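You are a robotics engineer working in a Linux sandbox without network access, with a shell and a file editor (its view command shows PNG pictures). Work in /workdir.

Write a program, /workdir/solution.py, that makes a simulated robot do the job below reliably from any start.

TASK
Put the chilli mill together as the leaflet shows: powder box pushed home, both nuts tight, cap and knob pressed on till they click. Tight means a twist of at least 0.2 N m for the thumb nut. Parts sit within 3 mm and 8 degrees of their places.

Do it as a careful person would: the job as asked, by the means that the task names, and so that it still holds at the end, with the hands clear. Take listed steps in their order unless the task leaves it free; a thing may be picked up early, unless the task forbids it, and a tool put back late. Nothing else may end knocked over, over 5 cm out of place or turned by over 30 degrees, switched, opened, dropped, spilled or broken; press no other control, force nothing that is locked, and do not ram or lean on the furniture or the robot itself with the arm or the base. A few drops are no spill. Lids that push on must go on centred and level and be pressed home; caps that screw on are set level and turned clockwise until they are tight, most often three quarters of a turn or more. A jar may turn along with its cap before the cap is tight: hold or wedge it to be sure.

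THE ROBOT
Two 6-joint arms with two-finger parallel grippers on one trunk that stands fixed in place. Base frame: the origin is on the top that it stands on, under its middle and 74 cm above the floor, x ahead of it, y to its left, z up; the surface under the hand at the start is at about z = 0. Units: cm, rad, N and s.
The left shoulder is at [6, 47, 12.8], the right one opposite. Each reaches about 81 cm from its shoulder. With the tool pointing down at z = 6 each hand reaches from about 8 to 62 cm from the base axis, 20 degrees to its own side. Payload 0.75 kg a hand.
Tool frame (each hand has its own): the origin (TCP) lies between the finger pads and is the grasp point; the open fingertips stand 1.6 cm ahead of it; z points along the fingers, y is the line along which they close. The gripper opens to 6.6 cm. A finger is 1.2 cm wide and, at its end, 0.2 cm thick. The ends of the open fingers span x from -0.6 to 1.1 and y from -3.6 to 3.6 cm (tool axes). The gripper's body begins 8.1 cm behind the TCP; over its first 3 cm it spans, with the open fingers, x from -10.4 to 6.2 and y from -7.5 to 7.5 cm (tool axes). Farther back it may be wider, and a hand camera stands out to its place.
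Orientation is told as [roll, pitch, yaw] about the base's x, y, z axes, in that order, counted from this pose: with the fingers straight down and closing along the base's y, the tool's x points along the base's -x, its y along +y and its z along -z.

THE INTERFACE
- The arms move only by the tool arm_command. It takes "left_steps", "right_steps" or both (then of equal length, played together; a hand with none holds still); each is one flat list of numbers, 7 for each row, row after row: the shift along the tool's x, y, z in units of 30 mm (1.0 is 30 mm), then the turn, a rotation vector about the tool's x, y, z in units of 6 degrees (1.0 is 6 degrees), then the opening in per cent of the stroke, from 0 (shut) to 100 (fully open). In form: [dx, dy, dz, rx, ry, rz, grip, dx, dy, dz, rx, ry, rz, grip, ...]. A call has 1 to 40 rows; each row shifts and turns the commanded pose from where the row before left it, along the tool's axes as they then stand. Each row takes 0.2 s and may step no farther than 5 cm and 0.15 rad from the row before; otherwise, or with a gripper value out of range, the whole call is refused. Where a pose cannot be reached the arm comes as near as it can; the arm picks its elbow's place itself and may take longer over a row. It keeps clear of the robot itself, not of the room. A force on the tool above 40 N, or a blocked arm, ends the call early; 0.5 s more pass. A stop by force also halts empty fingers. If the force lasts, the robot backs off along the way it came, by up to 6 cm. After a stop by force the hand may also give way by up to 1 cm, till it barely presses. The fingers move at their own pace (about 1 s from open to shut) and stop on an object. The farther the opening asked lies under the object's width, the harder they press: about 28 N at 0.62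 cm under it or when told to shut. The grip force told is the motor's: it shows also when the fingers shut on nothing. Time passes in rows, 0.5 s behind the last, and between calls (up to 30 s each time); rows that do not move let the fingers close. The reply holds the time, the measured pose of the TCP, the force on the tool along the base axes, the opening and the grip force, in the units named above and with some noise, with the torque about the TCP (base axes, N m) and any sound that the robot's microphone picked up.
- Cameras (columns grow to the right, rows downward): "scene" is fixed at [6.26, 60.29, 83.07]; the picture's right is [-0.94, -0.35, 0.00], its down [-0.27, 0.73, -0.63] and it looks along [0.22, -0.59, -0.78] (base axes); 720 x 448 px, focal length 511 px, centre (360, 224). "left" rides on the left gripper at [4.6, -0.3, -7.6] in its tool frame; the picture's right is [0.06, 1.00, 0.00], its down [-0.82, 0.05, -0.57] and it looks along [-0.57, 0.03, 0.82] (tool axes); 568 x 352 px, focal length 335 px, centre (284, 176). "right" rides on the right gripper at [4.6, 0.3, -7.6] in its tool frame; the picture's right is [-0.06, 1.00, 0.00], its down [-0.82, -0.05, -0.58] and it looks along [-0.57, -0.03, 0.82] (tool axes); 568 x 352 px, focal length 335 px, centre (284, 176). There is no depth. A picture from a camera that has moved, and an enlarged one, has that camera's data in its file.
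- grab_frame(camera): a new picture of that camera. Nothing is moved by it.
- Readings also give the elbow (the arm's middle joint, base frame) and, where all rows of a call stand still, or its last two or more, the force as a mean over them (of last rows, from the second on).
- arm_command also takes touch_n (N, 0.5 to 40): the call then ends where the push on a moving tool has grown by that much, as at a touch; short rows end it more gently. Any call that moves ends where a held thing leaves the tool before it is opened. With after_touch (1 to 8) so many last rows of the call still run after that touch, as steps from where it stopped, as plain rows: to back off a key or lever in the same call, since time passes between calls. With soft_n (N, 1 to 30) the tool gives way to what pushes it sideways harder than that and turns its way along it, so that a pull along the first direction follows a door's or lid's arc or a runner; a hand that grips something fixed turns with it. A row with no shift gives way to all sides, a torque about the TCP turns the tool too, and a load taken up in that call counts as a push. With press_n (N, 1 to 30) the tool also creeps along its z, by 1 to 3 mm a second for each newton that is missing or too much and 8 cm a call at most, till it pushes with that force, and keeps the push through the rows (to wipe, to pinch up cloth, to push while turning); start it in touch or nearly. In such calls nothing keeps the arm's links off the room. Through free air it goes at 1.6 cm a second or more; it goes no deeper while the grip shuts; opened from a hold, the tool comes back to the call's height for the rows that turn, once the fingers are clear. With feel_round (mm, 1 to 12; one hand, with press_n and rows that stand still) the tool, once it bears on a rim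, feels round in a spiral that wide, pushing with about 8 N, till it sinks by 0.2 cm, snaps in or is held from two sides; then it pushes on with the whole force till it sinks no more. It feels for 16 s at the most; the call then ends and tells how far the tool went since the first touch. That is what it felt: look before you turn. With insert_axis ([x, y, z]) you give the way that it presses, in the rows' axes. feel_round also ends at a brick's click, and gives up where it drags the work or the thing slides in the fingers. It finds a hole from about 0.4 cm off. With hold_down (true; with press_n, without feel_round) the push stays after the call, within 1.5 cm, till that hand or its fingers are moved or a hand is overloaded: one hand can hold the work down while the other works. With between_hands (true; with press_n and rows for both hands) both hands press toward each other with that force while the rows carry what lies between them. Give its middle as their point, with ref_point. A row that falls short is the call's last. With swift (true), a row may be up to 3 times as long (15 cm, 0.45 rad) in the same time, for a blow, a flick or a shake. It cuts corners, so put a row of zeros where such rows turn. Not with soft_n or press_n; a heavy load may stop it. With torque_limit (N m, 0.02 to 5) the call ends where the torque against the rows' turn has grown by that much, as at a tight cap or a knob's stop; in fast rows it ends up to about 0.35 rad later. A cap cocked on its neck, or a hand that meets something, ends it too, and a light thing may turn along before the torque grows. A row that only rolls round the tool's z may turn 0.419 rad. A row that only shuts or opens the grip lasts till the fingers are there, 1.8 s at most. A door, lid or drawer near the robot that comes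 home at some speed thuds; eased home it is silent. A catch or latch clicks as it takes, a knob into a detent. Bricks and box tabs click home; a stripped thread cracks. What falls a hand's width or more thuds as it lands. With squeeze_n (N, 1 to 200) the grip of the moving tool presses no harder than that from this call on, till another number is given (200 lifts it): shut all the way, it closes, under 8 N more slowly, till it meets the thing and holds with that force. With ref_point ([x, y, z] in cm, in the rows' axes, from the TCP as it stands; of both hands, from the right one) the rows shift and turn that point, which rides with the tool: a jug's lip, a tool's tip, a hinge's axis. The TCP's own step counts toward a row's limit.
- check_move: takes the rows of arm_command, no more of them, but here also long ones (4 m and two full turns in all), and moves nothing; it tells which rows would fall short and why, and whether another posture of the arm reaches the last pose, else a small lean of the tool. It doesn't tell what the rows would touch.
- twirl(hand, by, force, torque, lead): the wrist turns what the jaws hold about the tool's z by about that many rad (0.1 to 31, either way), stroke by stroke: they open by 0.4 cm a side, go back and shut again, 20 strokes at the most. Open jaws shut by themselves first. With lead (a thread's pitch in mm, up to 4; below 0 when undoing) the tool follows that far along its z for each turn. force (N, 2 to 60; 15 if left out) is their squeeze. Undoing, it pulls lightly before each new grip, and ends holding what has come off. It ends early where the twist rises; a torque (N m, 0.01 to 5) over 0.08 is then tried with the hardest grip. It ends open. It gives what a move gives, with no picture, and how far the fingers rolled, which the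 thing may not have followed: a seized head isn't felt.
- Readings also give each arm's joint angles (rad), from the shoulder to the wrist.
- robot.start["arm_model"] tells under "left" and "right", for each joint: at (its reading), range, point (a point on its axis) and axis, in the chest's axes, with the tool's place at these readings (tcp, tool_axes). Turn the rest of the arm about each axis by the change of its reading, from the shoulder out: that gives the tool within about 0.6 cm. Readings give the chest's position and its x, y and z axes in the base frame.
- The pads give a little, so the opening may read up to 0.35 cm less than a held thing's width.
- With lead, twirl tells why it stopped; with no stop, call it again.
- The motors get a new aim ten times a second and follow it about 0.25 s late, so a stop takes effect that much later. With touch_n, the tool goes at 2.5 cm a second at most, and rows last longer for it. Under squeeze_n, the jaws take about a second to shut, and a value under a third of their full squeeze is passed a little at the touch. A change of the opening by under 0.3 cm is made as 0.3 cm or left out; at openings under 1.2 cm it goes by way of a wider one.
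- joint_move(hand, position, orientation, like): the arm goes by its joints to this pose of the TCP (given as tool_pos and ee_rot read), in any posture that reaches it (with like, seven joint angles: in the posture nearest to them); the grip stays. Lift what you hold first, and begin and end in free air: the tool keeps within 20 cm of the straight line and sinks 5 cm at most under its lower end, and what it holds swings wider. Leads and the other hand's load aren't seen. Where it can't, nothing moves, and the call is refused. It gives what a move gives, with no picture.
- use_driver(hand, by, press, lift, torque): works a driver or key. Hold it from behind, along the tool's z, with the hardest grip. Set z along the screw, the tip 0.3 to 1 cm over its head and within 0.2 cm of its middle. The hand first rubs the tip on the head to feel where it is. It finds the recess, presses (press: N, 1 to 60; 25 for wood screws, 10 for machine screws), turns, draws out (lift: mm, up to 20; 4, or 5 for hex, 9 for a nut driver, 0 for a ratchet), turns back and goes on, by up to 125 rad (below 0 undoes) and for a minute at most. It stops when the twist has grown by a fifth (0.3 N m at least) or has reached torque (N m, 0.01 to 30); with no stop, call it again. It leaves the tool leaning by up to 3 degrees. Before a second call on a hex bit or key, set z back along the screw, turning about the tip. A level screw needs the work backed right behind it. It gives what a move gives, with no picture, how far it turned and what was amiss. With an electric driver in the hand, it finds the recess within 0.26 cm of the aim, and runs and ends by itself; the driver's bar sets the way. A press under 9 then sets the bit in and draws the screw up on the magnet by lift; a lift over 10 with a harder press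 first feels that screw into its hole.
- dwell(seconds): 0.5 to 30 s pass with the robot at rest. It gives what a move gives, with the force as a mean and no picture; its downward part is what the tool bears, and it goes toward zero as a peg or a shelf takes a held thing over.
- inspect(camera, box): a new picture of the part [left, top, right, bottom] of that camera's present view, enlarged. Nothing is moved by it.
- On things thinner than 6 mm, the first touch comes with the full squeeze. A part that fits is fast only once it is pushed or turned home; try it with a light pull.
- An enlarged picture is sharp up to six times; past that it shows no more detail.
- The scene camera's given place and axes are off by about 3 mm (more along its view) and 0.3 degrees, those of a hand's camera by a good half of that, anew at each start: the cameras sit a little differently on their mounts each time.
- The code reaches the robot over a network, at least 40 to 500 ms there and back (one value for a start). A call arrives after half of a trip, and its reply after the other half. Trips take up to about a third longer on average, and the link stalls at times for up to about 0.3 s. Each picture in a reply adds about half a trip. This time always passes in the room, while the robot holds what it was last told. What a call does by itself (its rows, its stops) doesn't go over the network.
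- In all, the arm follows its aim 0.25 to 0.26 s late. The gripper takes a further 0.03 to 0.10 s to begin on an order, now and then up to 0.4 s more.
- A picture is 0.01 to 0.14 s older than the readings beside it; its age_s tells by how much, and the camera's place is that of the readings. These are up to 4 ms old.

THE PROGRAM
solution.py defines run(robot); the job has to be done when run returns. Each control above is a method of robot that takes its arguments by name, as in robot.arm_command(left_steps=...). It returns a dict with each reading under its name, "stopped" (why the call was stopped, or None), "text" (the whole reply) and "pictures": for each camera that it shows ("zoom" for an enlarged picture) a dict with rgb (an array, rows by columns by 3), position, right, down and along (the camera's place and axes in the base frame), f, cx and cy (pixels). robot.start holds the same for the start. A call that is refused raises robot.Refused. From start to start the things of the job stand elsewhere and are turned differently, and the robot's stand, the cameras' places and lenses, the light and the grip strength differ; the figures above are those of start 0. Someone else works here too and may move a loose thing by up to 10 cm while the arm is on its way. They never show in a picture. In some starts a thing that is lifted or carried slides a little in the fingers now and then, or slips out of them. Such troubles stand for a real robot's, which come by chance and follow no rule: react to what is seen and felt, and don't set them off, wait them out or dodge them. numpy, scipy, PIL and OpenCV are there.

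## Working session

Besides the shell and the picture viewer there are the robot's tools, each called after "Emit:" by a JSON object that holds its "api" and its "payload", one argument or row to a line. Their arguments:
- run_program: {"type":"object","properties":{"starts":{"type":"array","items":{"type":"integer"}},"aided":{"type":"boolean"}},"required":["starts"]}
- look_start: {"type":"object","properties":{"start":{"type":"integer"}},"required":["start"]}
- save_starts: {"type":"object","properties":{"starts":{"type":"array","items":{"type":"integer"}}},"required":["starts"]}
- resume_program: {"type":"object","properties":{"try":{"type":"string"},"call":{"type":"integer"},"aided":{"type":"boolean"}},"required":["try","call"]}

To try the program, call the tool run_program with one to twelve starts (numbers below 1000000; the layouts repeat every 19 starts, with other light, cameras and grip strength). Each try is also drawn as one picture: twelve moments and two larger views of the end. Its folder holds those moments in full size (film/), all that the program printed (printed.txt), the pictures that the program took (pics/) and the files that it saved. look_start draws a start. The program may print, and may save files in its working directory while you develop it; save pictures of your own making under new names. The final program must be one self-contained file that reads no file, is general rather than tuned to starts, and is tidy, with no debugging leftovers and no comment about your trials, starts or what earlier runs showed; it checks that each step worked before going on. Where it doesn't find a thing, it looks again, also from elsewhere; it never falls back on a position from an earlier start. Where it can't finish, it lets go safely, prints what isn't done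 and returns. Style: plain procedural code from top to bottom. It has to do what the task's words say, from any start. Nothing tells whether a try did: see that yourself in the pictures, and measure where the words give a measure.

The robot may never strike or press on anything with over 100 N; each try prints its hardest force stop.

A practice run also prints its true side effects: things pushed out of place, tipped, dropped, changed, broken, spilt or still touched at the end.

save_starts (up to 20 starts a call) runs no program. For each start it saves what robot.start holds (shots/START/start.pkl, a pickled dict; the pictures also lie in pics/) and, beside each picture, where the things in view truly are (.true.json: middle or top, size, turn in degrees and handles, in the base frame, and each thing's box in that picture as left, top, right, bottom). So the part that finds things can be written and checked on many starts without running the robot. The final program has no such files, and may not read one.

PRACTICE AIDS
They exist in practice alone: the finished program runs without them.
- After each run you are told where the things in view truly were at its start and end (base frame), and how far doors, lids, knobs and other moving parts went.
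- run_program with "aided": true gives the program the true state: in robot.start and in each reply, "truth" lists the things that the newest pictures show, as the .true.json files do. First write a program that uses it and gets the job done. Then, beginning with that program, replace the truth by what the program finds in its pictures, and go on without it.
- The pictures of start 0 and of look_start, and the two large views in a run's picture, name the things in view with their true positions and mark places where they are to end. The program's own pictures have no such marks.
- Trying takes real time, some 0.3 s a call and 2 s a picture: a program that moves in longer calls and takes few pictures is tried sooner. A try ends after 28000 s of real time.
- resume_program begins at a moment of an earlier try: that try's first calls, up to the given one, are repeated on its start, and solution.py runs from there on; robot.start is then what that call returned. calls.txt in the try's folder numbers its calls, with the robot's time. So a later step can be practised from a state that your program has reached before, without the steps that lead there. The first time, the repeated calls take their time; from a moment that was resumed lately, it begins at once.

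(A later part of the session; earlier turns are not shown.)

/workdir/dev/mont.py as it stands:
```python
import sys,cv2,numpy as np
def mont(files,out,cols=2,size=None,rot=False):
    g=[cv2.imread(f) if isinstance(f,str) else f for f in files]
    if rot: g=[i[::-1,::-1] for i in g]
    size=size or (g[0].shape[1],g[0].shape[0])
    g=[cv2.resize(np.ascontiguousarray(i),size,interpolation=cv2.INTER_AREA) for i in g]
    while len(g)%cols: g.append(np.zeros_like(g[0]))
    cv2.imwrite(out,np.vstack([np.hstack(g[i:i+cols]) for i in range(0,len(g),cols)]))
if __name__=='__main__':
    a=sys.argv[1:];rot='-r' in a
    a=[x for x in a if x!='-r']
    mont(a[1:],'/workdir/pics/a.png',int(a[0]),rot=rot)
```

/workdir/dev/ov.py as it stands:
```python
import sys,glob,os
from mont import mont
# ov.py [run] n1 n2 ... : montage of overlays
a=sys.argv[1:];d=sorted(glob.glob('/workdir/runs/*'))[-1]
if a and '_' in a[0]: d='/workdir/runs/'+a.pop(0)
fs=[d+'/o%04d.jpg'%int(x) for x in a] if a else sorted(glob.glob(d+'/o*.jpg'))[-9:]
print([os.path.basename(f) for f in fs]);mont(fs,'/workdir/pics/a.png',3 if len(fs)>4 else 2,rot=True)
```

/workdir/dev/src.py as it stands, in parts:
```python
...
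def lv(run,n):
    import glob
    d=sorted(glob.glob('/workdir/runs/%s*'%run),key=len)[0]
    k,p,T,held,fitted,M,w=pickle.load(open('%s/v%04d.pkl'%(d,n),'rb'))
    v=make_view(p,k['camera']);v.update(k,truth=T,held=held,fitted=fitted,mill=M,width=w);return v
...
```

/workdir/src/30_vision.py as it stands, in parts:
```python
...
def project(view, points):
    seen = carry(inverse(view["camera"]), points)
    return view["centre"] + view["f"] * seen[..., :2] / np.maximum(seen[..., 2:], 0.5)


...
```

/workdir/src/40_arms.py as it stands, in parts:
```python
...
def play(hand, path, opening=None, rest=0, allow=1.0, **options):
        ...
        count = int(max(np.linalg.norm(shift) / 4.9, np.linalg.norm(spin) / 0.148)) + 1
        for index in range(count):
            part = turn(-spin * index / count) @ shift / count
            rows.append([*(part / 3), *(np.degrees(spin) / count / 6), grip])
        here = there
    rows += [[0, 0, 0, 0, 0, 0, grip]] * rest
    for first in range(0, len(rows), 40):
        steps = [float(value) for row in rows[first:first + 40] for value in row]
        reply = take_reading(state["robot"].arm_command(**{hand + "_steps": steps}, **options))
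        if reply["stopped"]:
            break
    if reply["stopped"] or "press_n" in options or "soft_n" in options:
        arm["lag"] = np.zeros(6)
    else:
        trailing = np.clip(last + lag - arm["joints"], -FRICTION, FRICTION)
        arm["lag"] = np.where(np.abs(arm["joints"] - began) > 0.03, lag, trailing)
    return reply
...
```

View /workdir/pics/a.png

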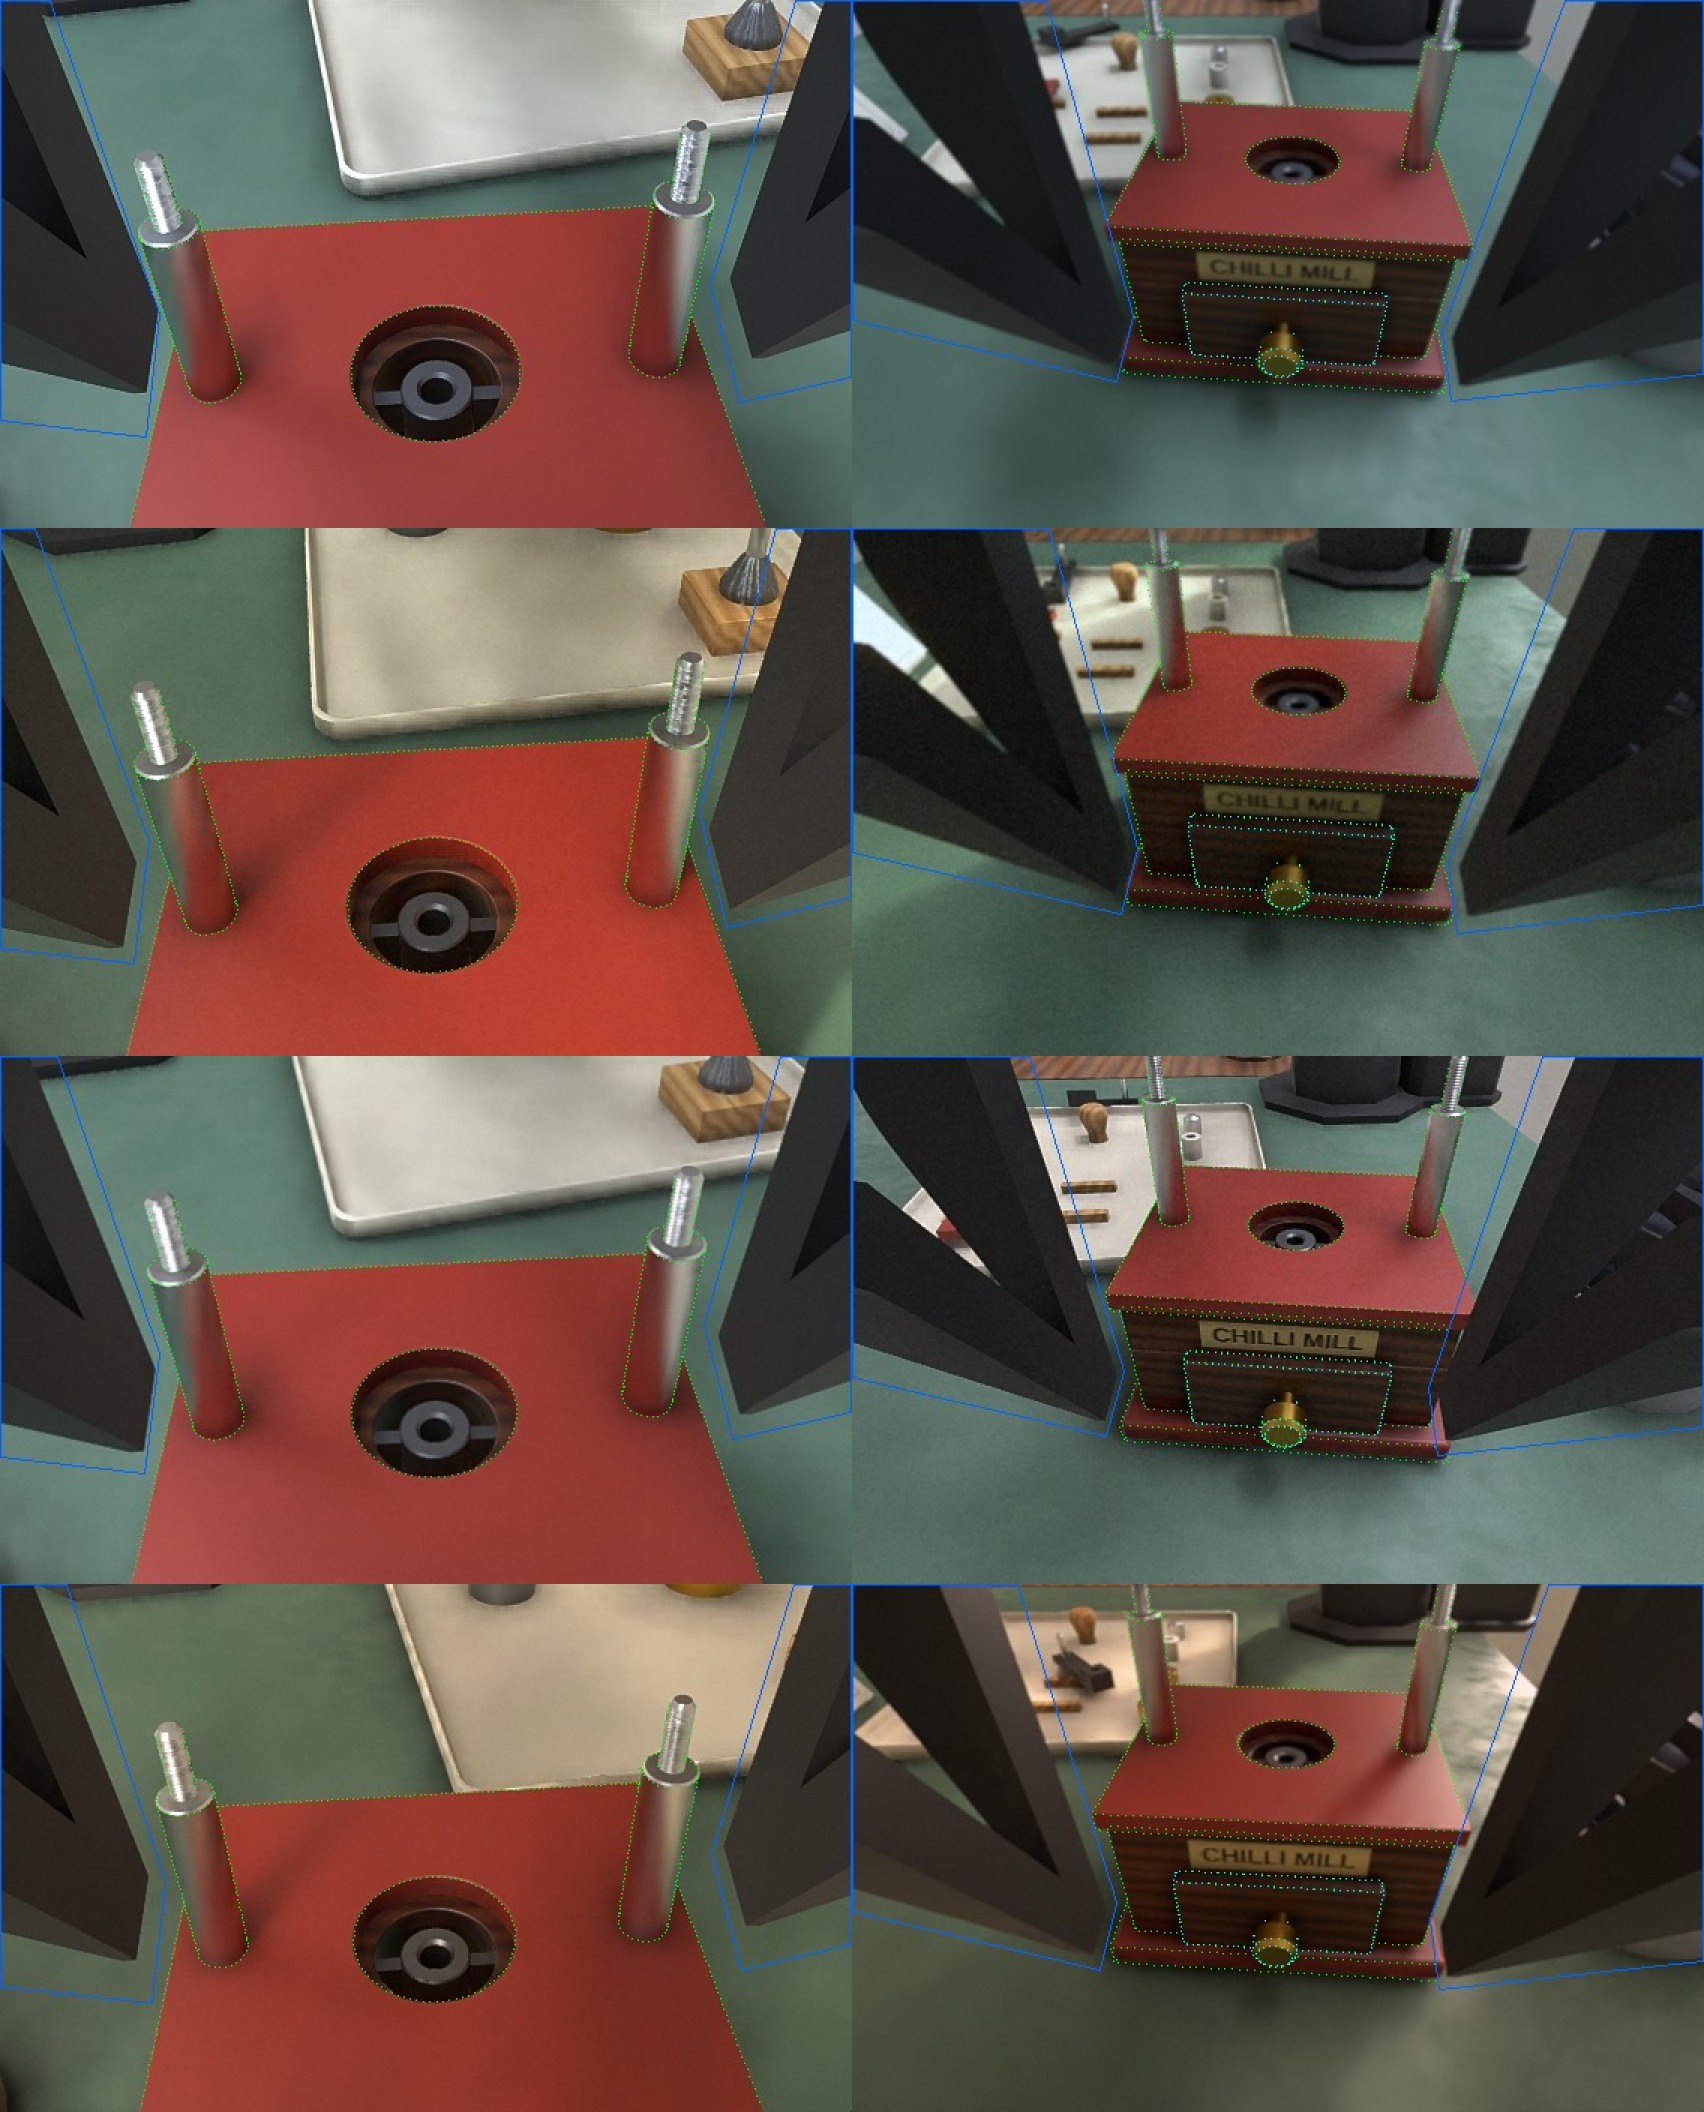

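```bash
cd /workdir && python3 dev/ov.py 063_start124 6 8 22 24; grep -h "screw" runs/063_*/log.txt | cut -c1-620
```

```text
['o0006.jpg', 'o0008.jpg', 'o0022.jpg', 'o0024.jpg']
 450   719   screw 0.32 5.38:0.07 z17.2 5.40:0.05/12 z17.0 5.39:0.05/12 z16.9 5.39:0.05/11 z16.9 5.39:0.06/11 z17.0 5.39:0.02/12 z16.8 5.40:0.04/11 z16.7 5.40:-0.04S/11 z16.5 0.04:0.21/26 0.04:0.26 0.04:0.29 0.04:0.26 0.04:0.35
 577   919   screw 0.31 5.39:0.04 z16.8 5.40:0.03/12 z17.1 5.40:0.02/12 z17.1 5.40:0.07/12 z16.8 5.40:0.00/12 z17.1 5.40:0.03/12 z16.8 5.40:-0.01/12 z16.6 5.40:-0.02S/11 z16.6 0.04:0.06/25 0.04:0.03 0.04:0.08 0.04:0.17 0.04:0.15 0.04:0.22 0.04:0.31 0.04:0.30 0.04:0.28 0.04:0.22 0.04:0.31 0.04:0.11
 405   522   screw 0.34 5.41:0.01 z17.1 5.40:0.06/12 z17.1 5.40:0.01/13 z17.0 5.40:0.03/12 z17.0 5.40:0.04/11 z16.9 5.40:0.04/12 z16.8 5.40:0.08/13 z16.8 5.40:-0.07S/12 z16.6 0.04:0.30/33 0.04:0.33 0.04:0.33 0.04:0.25 0.04:0.18 0.04:0.17 0.04:0.12 0.04:0.17 0.04:0.19 0.04:0.30 0.04:0.35
 532   691   screw 0.19 5.41:0.03 z16.9 5.39:0.07/12 z17.1 5.40:0.04/12 z17.0 5.40:0.04/12 z16.6 5.40:0.03/12 z16.8 5.40:-0.02/11 z16.7 5.40:0.12/11 z16.4 5.40:-0.19S/10 z16.5 0.04:0.38/33 0.40:0.38 z16.4 0.04:0.38/32 0.40:0.32 z16.5 0.04:0.38/32
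 450   618   screw 0.35 5.40:0.00 z17.1 5.40:0.03/12 z17.1 5.40:0.04/13 z17.1 5.39:0.05/11 z16.9 5.39:0.01/12 z16.9 5.39:0.03/12 z16.9 5.40:0.04/11 z16.7 5.39:-0.11S/11 z16.7 0.04:0.28/33 0.04:0.29 0.04:0.32 0.04:0.39
 571   795   screw 0.35 5.42:0.05 z17.2 5.39:0.02/12 z17.1 5.40:0.05/12 z17.2 5.40:0.04/12 z17.1 5.40:0.02/11 z17.0 5.39:0.03/12 z16.8 5.40:0.12/12 z16.9 5.40:-0.15S/8 z16.7 0.04:0.21/33 0.04:0.22 0.04:0.13 0.04:0.10 0.04:0.21 0.04:0.21 0.04:0.25 0.04:0.34 0.04:0.37
 429   601   screw 0.33 5.42:0.06 z17.4 5.39:0.06/12 z17.1 5.40:0.00/12 z17.0 5.39:0.04/12 z16.9 5.40:0.02/13 z16.9 5.40:0.01/13 z16.8 5.40:0.05/12 z16.6 5.40:-0.14S/11 z16.6 0.04:0.30/27 0.04:0.36
 545   770   screw 0.32 5.43:0.02 z16.8 5.39:0.02/12 z17.2 5.39:0.03/12 z17.1 5.41:0.01/12 z17.0 5.40:0.05/12 z16.9 5.40:0.04/12 z16.9 5.40:0.04/12 z16.6 5.39:-0.14S/10 z16.8 0.04:0.14/27 0.04:0.08 0.04:0.08 0.04:0.13 0.04:0.21 0.04:0.27 0.04:0.36
```

View /workdir/pics/a.png

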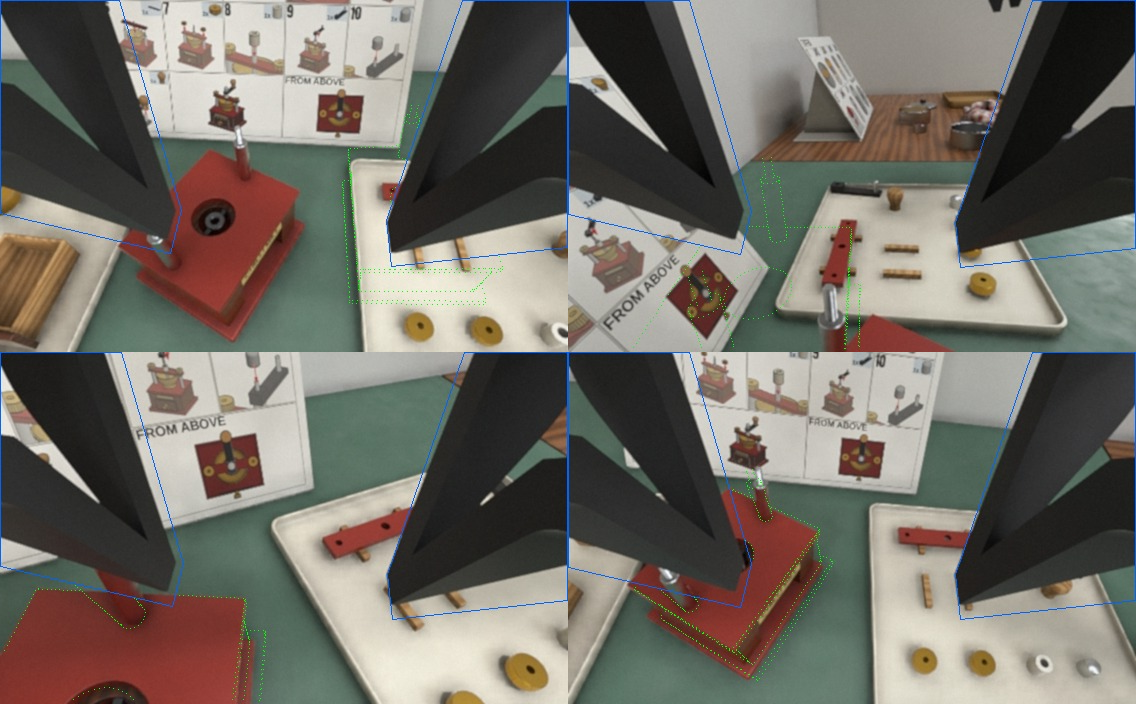

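```bash
cd /workdir && sed -i "s#0\[45\]\*#0[4-9]*#" dev/c7.py && python3 dev/c7.py 63 | cut -c1-150; for f in runs/0[3-6]*/log.txt; do n=$(grep -c "left the tool" $f); l=$(grep -c "== " $f); echo -n "$(echo $f | cut -d/ -f2 | sed 's/_start/\//'):$l:$n "; done | fold -w 200
```

```text
anchor own bar         n  28 [0.47 0.48 0.66] mincount 64 0.47/132@063/100:335 0.47/132@063/100:335 0.48/118@063/113:288
anchor own box         n   4 [0.65 0.66 0.71] mincount 211 0.65/211@063/159:102 0.68/225@063/100:110 0.74/235@063/156:101
anchor own cap         n  14 [0.5  0.52 0.56] mincount 136 0.49/138@063/100:712 0.51/136@063/156:743 0.53/138@063/100:723
anchor own crank       n  25 [0.57 0.58 0.66] mincount 71 0.56/224@063/100:751 0.58/195@063/100:679 0.58/195@063/100:679
anchor own hopper      n  20 [0.58 0.58 0.64] mincount 89 0.58/89@063/113:219 0.58/143@063/100:249 0.58/143@063/100:249
anchor own knob        n  14 [0.53 0.54 0.64] mincount 106 0.53/121@063/100:794 0.53/121@063/100:794 0.55/106@063/100:781
anchor own nut         n  30 [0.62 0.64 0.74] mincount 86 0.62/151@063/156:456 0.62/151@063/156:456 0.64/151@063/159:435
anchor own ring        n  35 [0.54 0.58 0.66] mincount 87 0.53/99@063/159:188 0.55/87@063/100:194 0.55/103@063/159:210
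anchor own spacer      n  15 [0.53 0.53 0.7 ] mincount 105 0.53/105@063/100:606 0.53/107@063/100:603 0.54/131@063/100:623
anchor own spindle     n  20 [0.72 0.76 0.92] mincount 50 0.72/73@063/100:158 0.72/73@063/100:158 0.77/78@063/159:151
anchor watch bar       n  28 [0.54 0.58 0.62] mincount 134 0.54/198@063/100:335 0.54/198@063/100:335 0.57/134@063/100:329
anchor watch box       n  12 [0.75 0.77 0.8 ] mincount 212 0.75/212@063/113:78 0.77/212@063/100:110 0.77/215@063/100:82
anchor watch cap       n  14 [0.56 0.57 0.66] mincount 293 0.56/308@063/100:728 0.56/308@063/100:728 0.58/307@063/100:749
anchor watch crank     n  25 [0.57 0.59 0.67] mincount 258 0.57/280@063/100:679 0.57/280@063/100:679 0.59/324@063/100:692
anchor watch hopper    n  20 [0.6  0.62 0.74] mincount 235 0.60/261@063/113:225 0.60/261@063/113:225 0.62/273@063/159:259
anchor watch knob      n  14 [0.63 0.64 0.68] mincount 316 0.63/319@063/100:781 0.64/316@063/100:789 0.64/326@063/100:775
anchor watch nut       n  30 [0.64 0.67 0.76] mincount 289 0.64/289@063/100:355 0.64/302@063/100:480 0.66/307@063/100:486
anchor watch ring      n  35 [0.72 0.75 0.79] mincount 258 0.72/259@063/159:210 0.72/260@063/159:188 0.74/269@063/156:240
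anchor watch spacer    n  15 [0.61 0.63 0.74] mincount 286 0.61/300@063/100:628 0.61/300@063/100:628 0.65/317@063/100:603
anchor watch spindle   n  20 [0.79 0.8  0.83] mincount 220 0.79/220@063/113:121 0.80/232@063/113:140 0.80/232@063/113:140
gauge bar              n  20 [0.69 0.71 0.84] mincount 148 0.69/152@063/100:300 0.70/153@063/100:297 0.71/157@063/100:272
gauge box              n   8 [0.65 0.67 0.76] mincount 39 0.65/94@063/100:82 0.68/112@063/159:76 0.71/99@063/156:75
gauge cap              n   6 [0.7  0.72 0.77] mincount 21 0.70/21@063/100:723 0.74/25@063/156:743 0.75/25@063/156:733
gauge crank            n   9 [0.53 0.53 0.62] mincount 101 0.53/101@063/156:677 0.53/104@063/100:661 0.57/108@063/156:680
gauge hopper           n  12 [0.71 0.72 0.79] mincount 152 0.71/152@063/159:238 0.71/154@063/156:276 0.77/160@063/100:232
gauge knob             n   6 [0.58 0.6  0.64] mincount 39 0.58/39@063/156:802 0.62/43@063/100:775 0.64/44@063/100:781
gauge nut              n  16 [0.76 0.78 0.88] mincount 41 0.76/41@063/100:480 0.77/45@063/100:355 0.78/42@063/113:312
gauge ring             n  21 [0.58 0.62 0.7 ] mincount 67 0.56/91@063/156:195 0.60/95@063/156:172 0.62/85@063/159:188
gauge spacer           n   9 [0.79 0.79 0.9 ] mincount 33 0.79/45@063/100:606 0.79/46@063/100:603 0.84/33@063/159:593
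gauge spindle          n  12 [0.58 0.58 0.66] mincount 45 0.58/45@063/159:145 0.58/73@063/100:143 0.59/69@063/159:136
lost view box          n   8 [0. 0. 0.] mincount 0 0.00/0@063/100:82 0.00/0@063/100:94 0.00/0@063/113:68
meas bar               n   8 [0.75 0.76 0.84] mincount 171 0.75/171@063/113:288 0.76/182@063/100:335 0.77/176@063/113:288
meas box               n   4 [0.38 0.39 0.42] mincount 35 0.38/35@063/156:101 0.42/39@063/159:102 0.43/40@063/100:110
meas cap               n   8 [0.54 0.55 0.66] mincount 32 0.54/32@063/100:749 0.55/32@063/100:749 0.62/35@063/100:728
meas crank             n  16 [0.56 0.57 0.62] mincount 71 0.55/90@063/100:692 0.57/92@063/156:712 0.57/109@063/100:679
meas hopper            n   8 [0.7  0.71 0.72] mincount 139 0.70/139@063/100:249 0.71/140@063/100:249 0.71/140@063/159:259
meas knob              n   8 [0.59 0.61 0.66] mincount 34 0.58/35@063/156:819 0.62/34@063/100:794 0.62/34@063/156:819
meas nut               n  14 [0.74 0.75 0.8 ] mincount 66 0.74/66@063/100:456 0.75/66@063/156:576 0.75/68@063/159:435
meas ring              n  14 [0.51 0.51 0.62] mincount 52 0.51/52@063/156:212 0.51/53@063/156:208 0.52/54@063/156:208
meas spacer            n   6 [0.6  0.61 0.72] mincount 44 0.60/44@063/156:623 0.62/46@063/156:623 0.71/53@063/159:598
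meas spindle           n   8 [0.66 0.66 0.7 ] mincount 115 0.66/115@063/159:151 0.66/116@063/159:151 0.69/122@063/100:158
seen bar               n   8 [2.09 2.1  2.25] mincount 0 2.09/0@063/100:256 2.11/0@063/113:234 2.15/0@063/113:232
seen box               n   8 [1.29 1.32 1.42] mincount 0 1.28/0@063/100:68 1.33/0@063/159:61 1.34/0@063/156:60
seen cap               n  21 [0.02 0.04 0.64] mincount 0 0.01/0@063/159:827 0.03/0@063/159:772 0.04/0@063/159:794
seen crank             n   8 [1.41 1.51 1.84] mincount 0 1.39/0@063/100:640 1.56/0@063/100:638 1.81/0@063/156:635
seen hopper            n   8 [1.72 1.73 1.76] mincount 0 1.72/0@063/156:250 1.73/0@063/159:220 1.74/0@063/159:222
seen knob              n   8 [2.19 2.22 2.44] mincount 0 2.18/0@063/100:799 2.23/0@063/156:822 2.28/0@063/100:797
seen nut               n  90 [2.16 2.26 2.36] mincount 0 2.10/0@063/159:424 2.11/0@063/159:471 2.17/0@063/159:535
seen ring              n   8 [1.74 1.79 2.01] mincount 0 1.73/0@063/100:162 1.82/0@063/100:164 1.96/0@063/159:155
seen spacer            n   6 [1.44 1.46 1.5 ] mincount 0 1.43/0@063/100:589 1.48/0@063/156:582 1.50/0@063/159:555
seen spindle           n   8 [1.59 1.62 1.8 ] mincount 0 1.58/0@063/159:111 1.63/0@063/100:117 1.66/0@063/156:108
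sight                  n 224 [0.31 0.38 0.54] mincount 19 0.21/19@063/124:10 0.21/37@063/124:8 0.29/63@063/124:262
030/29:0:0 031/29:0:0 032/29:0:0 033/29:0:0 034/29:0:0 035/29:0:1 036/29:0:0 037/29:0:0 038/29:0:2 039/29:0:0 040/29:0:0 041/29:0:0 042/29:0:0 043/29:0:0 044/19:0:0 044/26:0:1 044/29:0:0 045/19:0:0 04
6/29:0:0 047/29:0:0 048/29:3:0 049/0:6:2 049/1:0:0 049/13:11:1 049/14:3:0 049/15:0:0 049/18:0:0 049/2:0:0 049/3:0:0 049/4:11:0 049/6:1:1 049/8:2:0 049/9:0:0 050/29:1:0 051/29:3:0 052/0:5:1 052/1:11:0 
052/11:5:0 052/12:2:0 052/14:11:4 052/15:11:0 052/17:11:0 052/18:3:0 052/2:5:0 052/3:11:0 052/5:3:0 052/7:5:0 053/11:0:0 054/0:1:0 054/1:1:0 054/2:0:0 054/3:0:0 054/4:2:0 054/5:1:0 055/0:2:0 055/1:4:0
 055/2:2:0 055/3:3:1 055/4:2:0 055/5:4:0 056/38:11:0 056/40:11:0 056/42:11:0 056/43:6:0 056/44:11:0 056/45:11:0 058/38:0:0 059/100:1:0 059/103:11:0 059/108:11:1 059/111:11:0 059/113:1:0 063/100:11:0 0
63/113:7:0 063/124:1:0 063/156:11:0 063/159:10:2 
```

```bash
cd /workdir && python3 dev/ov.py 063_start159 684 696 698 700 703 705 707 721 768
```

```text
['o0684.jpg', 'o0696.jpg', 'o0698.jpg', 'o0700.jpg', 'o0703.jpg', 'o0705.jpg', 'o0707.jpg', 'o0721.jpg', 'o0768.jpg']
```

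View /workdir/pics/a.png

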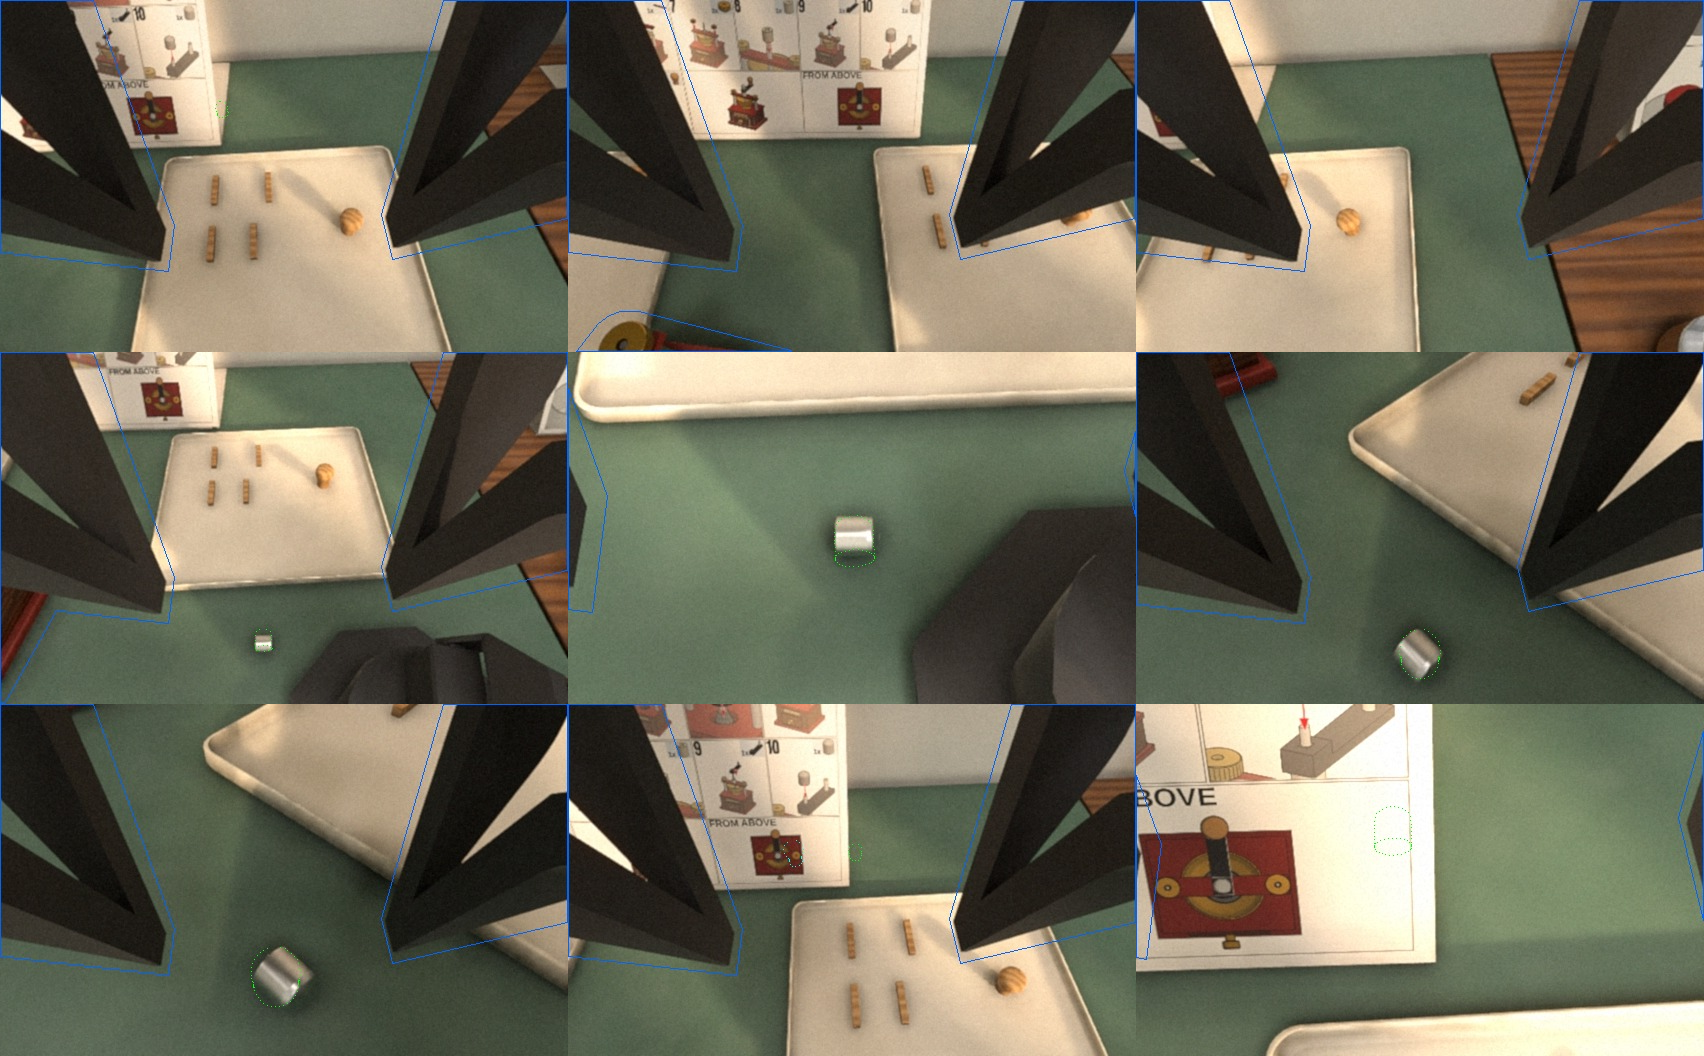

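```bash
cd /workdir && for f in runs/04[49]*/log.txt runs/05[2369]*/log.txt runs/06*/log.txt; do d=$(dirname $f); grep -n -B6 "left the tool" $f | grep -E "grasp|left the tool|LIFTOFF" | grep -v TROUBLE | cut -c1-130 | sed "s#^#$(basename $d | sed 's/_start/\//') #" | sed 's/arm_command//; s/stopped in //g; s/; cp.*//'; done; cat dev/d1.py
```

```text
044/26 91- 377   533   grasp second nut True 2.43
044/26 97: 400   559    !  {'squeeze_n': 14, 'torque_limit': 0.12} ['row 4 (right hand): the held thing left the to
049/0 68: 275   359    !  {} ['row 6 (right hand): the held thing left the tool
049/0 102: 413   556    !  {'squeeze_n': 14, 'torque_limit': 0.12} ['row 7 (right hand): the held thing left the t
049/13 91: 351   447    !  {'squeeze_n': 14, 'torque_limit': 0.12} ['row 10 (right hand): the held thing left the t
049/6 58: 237   292    !  {} ['row 6 (left hand): the held thing left the tool
052/0 41: 180   241    !  {} ['row 6 (left hand): the held thing left the tool
052/14 72- 277   418   grasp bar 2.4 True 2.37
052/14 73: 278   418    !  {} ['row 5 (right hand): the held thing left the tool
052/14 174- 680  1148   grasp crank 0.7 True 0.6
052/14 178- 705  1187   grasp crank 2.0 True 1.95
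052/14 179: 706  1187    !  {} ['row 5 (right hand): the held thing left the tool
059/108 105: 424   571    !  {'squeeze_n': 14, 'torque_limit': 0.12} ['row 7 (right hand): the held thing left the t
063/159 166- 678   936   grasp cap 1.8 True shut 1.72 short 0.04
063/159 167: 679   936    !  {} ['heard: thud', 'row 19 (right hand): the held thing left the tool
PLAN={(33.5,11.62):[('first nut',1,1.3,1),('spacer',1,1.1,0)],
      (34.55,7.73):[('cap',1,1.2,0),('spacer',0,1.0,0),('bar',0,.4,0),('knob',1,1.0,0)],
      (35.14,5.17):[('crank',0,1.1,1),('bar',1,.3,0)],
      (33.98,10.17):[('crank',0,1.6,0),('cap',0,1.1,0),('crank',1,.7,0)],
      (34.82,6.77):[('ring',0,1.3,0),('spindle',0,.3,0)],
      (33.26,12.3):[('spindle',1,.5,0)]}
def drop(h,axis,angle,z):
    """tilt the hand about its x (0) or y (1) and open it"""
    now=tool(h);tray=state['things'][h+' tray'][:3,3]
    at=now[:3,3]+.3*(tray-now[:3,3]);up=frame((*at[:2],z+5),now[:3,:3])
    slide(h,shifted(now,(z+5-now[2,3])*UP));slide(h,up)
    ways=[up@frame(axes=turn(s*angle*np.eye(3)[axis])) for s in (1,-1)]
    def bad(P):
        q=state['arms'][h]['joints']
        for X in line(up,P): q=solve(h,X,q)
        R=state['arms'][h]['range'];return np.maximum(R[:,0]+.1-q,q-R[:,1]+.1).clip(0).sum()*10+max(0,.3-q[4])+max(0,stretch(h,P)-57)+max(0,25-stretch(h,P))+max(0,-P[2,2]*0+P[2,2]*.1)+(np.linalg.norm(carry(P,(0,0,-12))[:2]-mill_place()[:2,3])<20)*3
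    P=min(ways,key=bad);slide(h,P,1.8);slide(h,shifted(P,-5*UP));set_fingers(h,STROKE);state['arms'][h]['held']=None
    slide(h,P);slide(h,up)
EXCL=[];_sp2=spot
def spot(v,k,allowed=clear_of_mill,*a,**kw):
    if kw.get('fallen') and k=='nut': return _sp2(v,k,lambda s:allowed(s)&(np.linalg.norm(s[:,:2]-EXCL[0],axis=1)>2.5),*a,**kw)
    return _sp2(v,k,allowed,*a,**kw)
def flip(h,name):
    global moves_for
    kind=kind_of(name);view,P=search_for(h,kind);pts=neighbours(h,name,view,P)
    r=roll_of(kind,P)
    if abs(abs(r)-np.pi/2)>.1: return note('NO FLIP',r)
    keep=moves_for;pin,w,_=TUMBLES[kind][r];side=np.sign(r)
    def rev(k,pose):
        if abs(abs(roll_of(k,pose))-np.pi/2)>.1: return keep(k,pose)
        return [(pin[0]@frame(axes=turn([-r,0,0]))@hand_pose((0,0,0),-np.pi/2*(side if l>0 else -side),l)@PAD@frame((0,0,-1.)),w,r+side*1.42,0) for l in(.8,-.58)]
    moves_for=rev
    try: note('FLIPPED',lay_better(h,name,view,P,pts,[]))
    finally: moves_for=keep
def run(robot):
    robot=Spy(robot);set_up(robot)
    plan=PLAN[min(PLAN,key=lambda k:np.hypot(*(np.array(k)-robot.start['left_tool_pos'][:2])))]
    survey();place_mill()
    for name,axis,angle,over in plan:
        h=PARTS[kind_of(name)]['hand']
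        try:
            if name=='spindle': watch_mill('right',(0,0,11))
            else: make_room(other(h))
            take(h,name)
            if 'nut' in name: look(h);EXCL[:]=[min(NUTS,key=lambda t:t['centre'][2])['centre'][:2]]
            drop(h,axis,angle,12 if name=='spindle' else 11 if angle>1.4 or name=='hopper' else 9)
            state['upset'].add(kind_of(name));save('dropped_'+kind_of(name))
            if over: flip(h,name)
            if name=='spindle':
                fit_loose(h,name);note('== FITTED',rel(name));save('spindle')
                if len(plan)==1:
                    for st_ in STEPS:
                        if st_[0] in('bar','spacer','crank'): do_step(*st_)
            else: take(h,name);look(h);note('== TAKEN',name,truth(name));put_back(h)
        except Exception: note(traceback.format_exc())
    flush()
```

```bash
cd /workdir && cat > dev/z1.py <<'E'
from src import *
ims=[]
for n,c in ((703,None),(705,None),(707,None),(745,None),(747,None),(749,None)):
    v=lv('063_start159',n);t=v['truth']['domed cap']['centre'];p=project(v,np.array(t))
    r=int(2.4*v['f']/np.linalg.norm(v['camera'][:3,3]-t))
    im=cv2.getRectSubPix(np.ascontiguousarray(v['rgb'][...,::-1]),(2*r,2*r),tuple(map(float,p)))
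    ims.append(cv2.resize(im,(400,400),interpolation=cv2.INTER_CUBIC)[::-1,::-1])
cv2.imwrite('/workdir/pics/a.png',np.vstack([np.hstack(ims[:3]),np.hstack(ims[3:])]))
print(v['truth']['domed cap'])
E
cd dev && python3 z1.py
```

```text
{'name': 'domed cap', 'centre': [15.1, -34.4, 0.9], 'size': [1.8, 1.8, 2.0], 'yaw': 180.0, 'tilt': 87, 'foot_top_z': [-0.3, 2.1], 'n': 749}
```

View /workdir/pics/a.png

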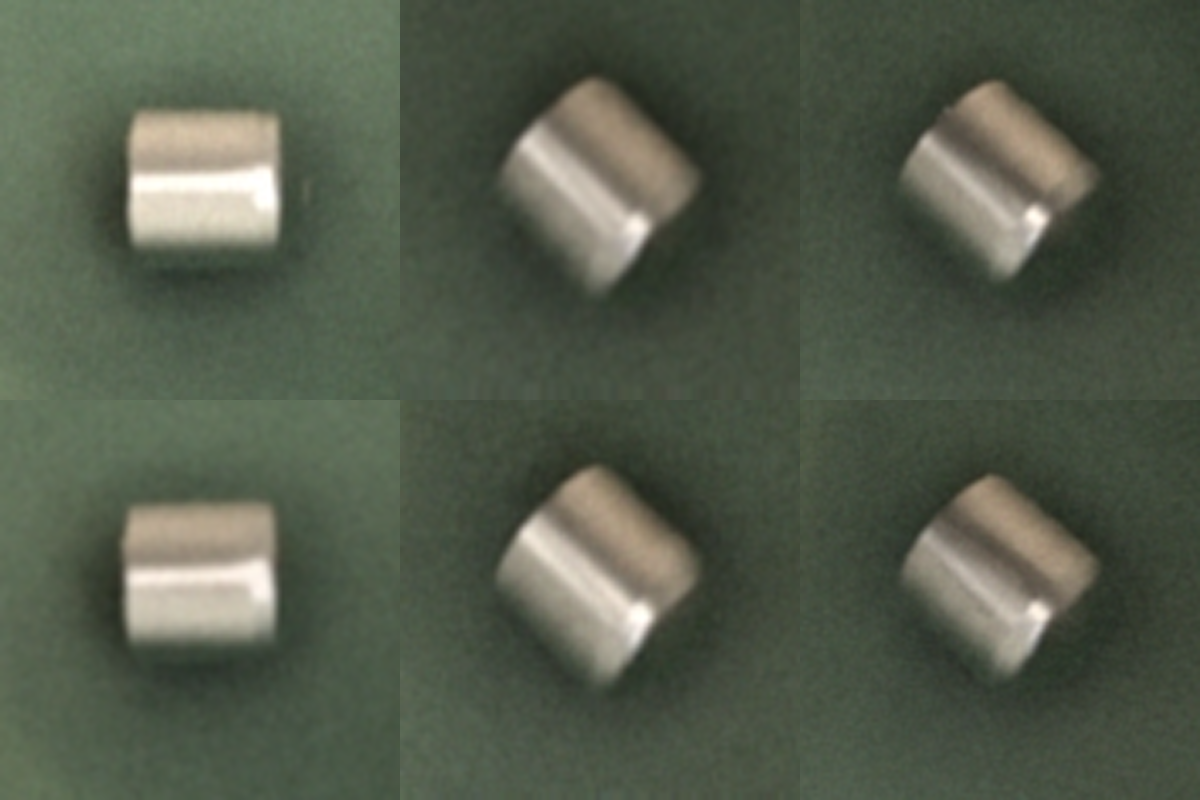

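```bash
cd /workdir && grep -E "spot (cap|spacer)|LAY (cap|spacer)|grasp (cap|spacer)|TAKEN|Trouble" runs/054_*/log.txt runs/055_*/log.txt | cut -c6-175 | sed 's#/log.txt##; s/_start/\//' | grep -v "spot.*None" | head -60
```

```text
054/0:  99   140 == TAKEN first nut [([30.6, -21.6, 1.7], 46.0, 90), ([34.5, -26.5, 4.4], -87.0, 0)]
054/0:    raise Trouble(otherwise)
054/0:<run_path>.Trouble: the spacer lies out of reach
054/1:    raise Trouble(otherwise)
054/1:<run_path>.Trouble: the cap lies out of reach
054/1: 100   135 == TAKEN knob ([38.0, -36.7, 5.5], -14.0, 0, [3.8, 7.3], '@100')
054/2:    raise Trouble("the %s could not be picked up" % name)
054/2:<run_path>.Trouble: the crank could not be picked up
054/2:    raise Trouble(otherwise)
054/2:<run_path>.Trouble: the bar lies out of reach
054/3:    raise Trouble("the %s could not be picked up" % name)
054/3:<run_path>.Trouble: the crank could not be picked up
054/4:    else: take(h,name);look(h);note('== TAKEN',name,truth(name));put_back(h)
054/4:    raise Trouble("the %s could not be picked up" % name)
054/4:<run_path>.Trouble: the ring could not be picked up
054/4: 383   606 == TAKEN hopper ([35.9, 35.4, 5.8], 124.0, 2, [3.2, 8.4], '@383')
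054/5:    raise Trouble("the %s was not found" % kind)
054/5:<run_path>.Trouble: the spindle was not found
055/0:  99   139 == TAKEN first nut [([29.0, -15.8, 1.1], -89.0, 0), ([31.6, -23.4, 4.5], -90.0, 0)]
055/0: 129   174   grasp spacer 1.9 True shut 1.79 short -0.16
055/0: 142   199   spot spacer (38.8 -35.1 1.4 roll 1.58 pitch -0.00 xyaw -26) 0.0:0.64 1.6:0.98 ([31.5, -28.2, 1.3], -45.0, 90, [0.0, 2.5], '@142')
055/0: 151   212   spot spacer (45.7 -29.1 1.3 roll 1.61 pitch -0.00 xyaw -177) 0.0:0.63 1.6:1.06 ([31.5, -28.2, 1.3], -45.0, 90, [0.0, 2.5], '@151')
055/0: 154   214   spot spacer (46.0 -29.1 1.3 roll 1.59 pitch -0.00 xyaw -175) 0.0:0.02 1.6:0.96 ([31.5, -28.2, 1.3], -45.0, 90, [0.0, 2.5], '@154')
055/0: 154   214   LAY spacer (46.0 -29.1 1.3 roll 1.59 pitch -0.00 xyaw -175) 5.3 4.3 8.0 7.2 8.7 24.4 22.9
055/0: 156   223   grasp spacer 1.9 None shut 0.00 short 0.00
055/0: 160   231   spot spacer (43.3 -25.5 1.3 roll 1.58 pitch 0.00 xyaw 179) 0.0:0.75 1.6:0.93 ([31.5, -28.2, 1.3], -45.0, 90, [0.0, 2.5], '@160')
055/0: 165   237   spot spacer (39.5 -35.3 1.4 roll 1.58 pitch -0.00 xyaw -26) 0.0:0.66 1.6:0.98 ([31.5, -28.2, 1.3], -45.0, 90, [0.0, 2.5], '@165')
055/0: 168   239   spot spacer (39.9 -35.5 1.3 roll 1.68 pitch -0.00 xyaw -18) 0.0:0.17 1.6:0.92 ([31.5, -28.2, 1.3], -45.0, 90, [0.0, 2.5], '@168')
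055/0: 168   239   LAY spacer (39.9 -35.5 1.3 roll 1.68 pitch -0.00 xyaw -18) 48.1 49.3 52.7 54.7 32.5 17.4 18.7
055/0: 170   244   grasp spacer 1.95 None shut 0.00 short 0.00
055/0: 174   251   spot spacer (44.8 -11.9 1.4 roll 1.58 pitch -0.00 xyaw 4) 0.0:0.76 1.6:0.96 ([31.5, -28.2, 1.3], -45.0, 90, [0.0, 2.5], '@174')
055/0: 177   253   spot spacer (46.6 -11.8 1.3 roll 1.51 pitch 0.00 xyaw -179) 0.0:0.33 1.6:0.86 ([31.5, -28.2, 1.3], -45.0, 90, [0.0, 2.5], '@177')
055/0: 177   253   LAY spacer (46.6 -11.8 1.3 roll 1.51 pitch 0.00 xyaw -179) inf inf 19.4 23.6 15.8 8.8 7.8
055/0: 196   276   grasp spacer 1.95 False shut 0.27 short -0.06
055/0: 198   280   spot spacer (46.0 -42.9 1.4 roll 1.57 pitch 0.00 xyaw -180) 0.0:0.68 1.6:0.94 ([31.3, -28.5, 1.3], -45.0, 90, [0.0, 2.5], '@198')
055/0: 201   283   spot spacer (44.8 -39.3 1.3 roll 1.58 pitch -0.00 xyaw 0) 0.0:0.49 1.6:0.87 ([31.3, -28.5, 1.3], -45.0, 90, [0.0, 2.5], '@201')
055/0: 201   283   LAY spacer (44.8 -39.3 1.3 roll 1.58 pitch -0.00 xyaw 0) 19.8 18.8 20.1 21.8 20.6 10.7 inf
055/0: 219   305   grasp spacer 1.95 False shut 0.31 short -0.10
055/0: 223   312   spot spacer (43.1 -25.7 1.3 roll 1.58 pitch 0.00 xyaw 179) 0.0:0.61 1.6:0.92 ([31.3, -28.4, 1.3], -45.0, 90, [0.0, 2.5], '@223')
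055/0: 226   314   spot spacer (43.1 -26.5 1.3 roll 1.57 pitch -0.00 xyaw -180) 0.0:0.32 1.6:0.95 ([31.3, -28.4, 1.3], -45.0, 90, [0.0, 2.5], '@226')
055/0: 226   314   LAY spacer (43.1 -26.5 1.3 roll 1.57 pitch -0.00 xyaw -180) 17.8 12.3 20.3 16.1 22.1 12.2 22.7
055/0: 241   339   grasp spacer 1.95 False shut 0.00 short 0.06
055/0: 245   349   spot spacer (43.1 -24.9 1.4 roll 1.59 pitch 0.00 xyaw 178) 0.0:0.74 1.6:0.96 ([31.4, -27.7, 1.3], -44.0, 90, [0.0, 2.5], '@245')
055/0: 250   354   spot spacer (38.5 -34.6 1.4 roll 1.59 pitch -0.00 xyaw -26) 0.0:0.65 1.6:0.99 ([31.4, -27.7, 1.3], -44.0, 90, [0.0, 2.5], '@250')
055/0: 259   366   spot spacer (45.4 -28.5 1.3 roll 1.61 pitch -0.00 xyaw -177) 0.0:0.61 1.6:1.03 ([31.4, -27.7, 1.3], -44.0, 90, [0.0, 2.5], '@259')
055/0: 262   369   spot spacer (45.9 -28.5 1.4 roll 1.59 pitch -0.00 xyaw -175) 0.0:0.02 1.6:0.96 ([31.4, -27.7, 1.3], -44.0, 90, [0.0, 2.5], '@262')
055/0: 262   369   LAY spacer (45.9 -28.5 1.4 roll 1.59 pitch -0.00 xyaw -175) 5.8 4.8 8.5 7.7 9.2 28.3 30.7
055/0: 264   377   grasp spacer 1.9 None shut 0.00 short 0.00
055/0: 268   385   spot spacer (43.1 -24.8 1.3 roll 1.59 pitch 0.00 xyaw 178) 0.0:0.77 1.6:1.00 ([31.4, -27.7, 1.3], -44.0, 90, [0.0, 2.5], '@268')
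055/0: 273   390   spot spacer (39.0 -34.7 1.4 roll 1.58 pitch -0.00 xyaw -27) 0.0:0.66 1.6:0.94 ([31.4, -27.7, 1.3], -44.0, 90, [0.0, 2.5], '@273')
055/0: 278   396   spot spacer (23.7 -11.9 1.4 roll 1.58 pitch 0.00 xyaw -150) 0.0:0.16 1.6:0.97 ([31.4, -27.7, 1.3], -44.0, 90, [0.0, 2.5], '@278')
055/0: 285   405   spot spacer (43.3 -25.6 1.4 roll 1.54 pitch -0.00 xyaw 179) 0.0:0.58 1.6:1.01 ([31.4, -27.7, 1.3], -44.0, 90, [0.0, 2.5], '@285')
055/0: 288   407   spot spacer (43.1 -25.7 1.3 roll 1.56 pitch 0.00 xyaw -180) 0.0:0.32 1.6:0.96 ([31.4, -27.7, 1.3], -44.0, 90, [0.0, 2.5], '@288')
055/0: 288   407   LAY spacer (43.1 -25.7 1.3 roll 1.56 pitch 0.00 xyaw -180) 20.6 15.1 23.3 18.9 24.0 18.4 25.4
055/0: 300   426   grasp spacer 1.9 False shut 0.00 short 1.82
055/0: 304   433   spot spacer (45.0 -12.2 1.4 roll 1.58 pitch -0.00 xyaw 3) 0.0:0.73 1.6:0.97 ([31.4, -27.8, 1.3], -44.0, 90, [0.0, 2.5], '@304')
055/0: 307   435   spot spacer (45.1 -12.2 1.3 roll 1.50 pitch 0.00 xyaw 4) 0.0:0.26 1.6:0.90 ([31.4, -27.8, 1.3], -44.0, 90, [0.0, 2.5], '@307')
055/0: 307   435   LAY spacer (45.1 -12.2 1.3 roll 1.50 pitch 0.00 xyaw 4) 8.7 8.3 10.8 11.4 15.7 26.6 23.8
055/0: 309   443   grasp spacer 1.9 None shut 0.00 short 0.00
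055/0: 311   448   spot spacer (37.9 -36.4 1.4 roll 1.57 pitch 0.00 xyaw 152) 0.0:0.65 1.6:1.10 ([31.4, -27.8, 1.3], -44.0, 90, [0.0, 2.5], '@311')
```

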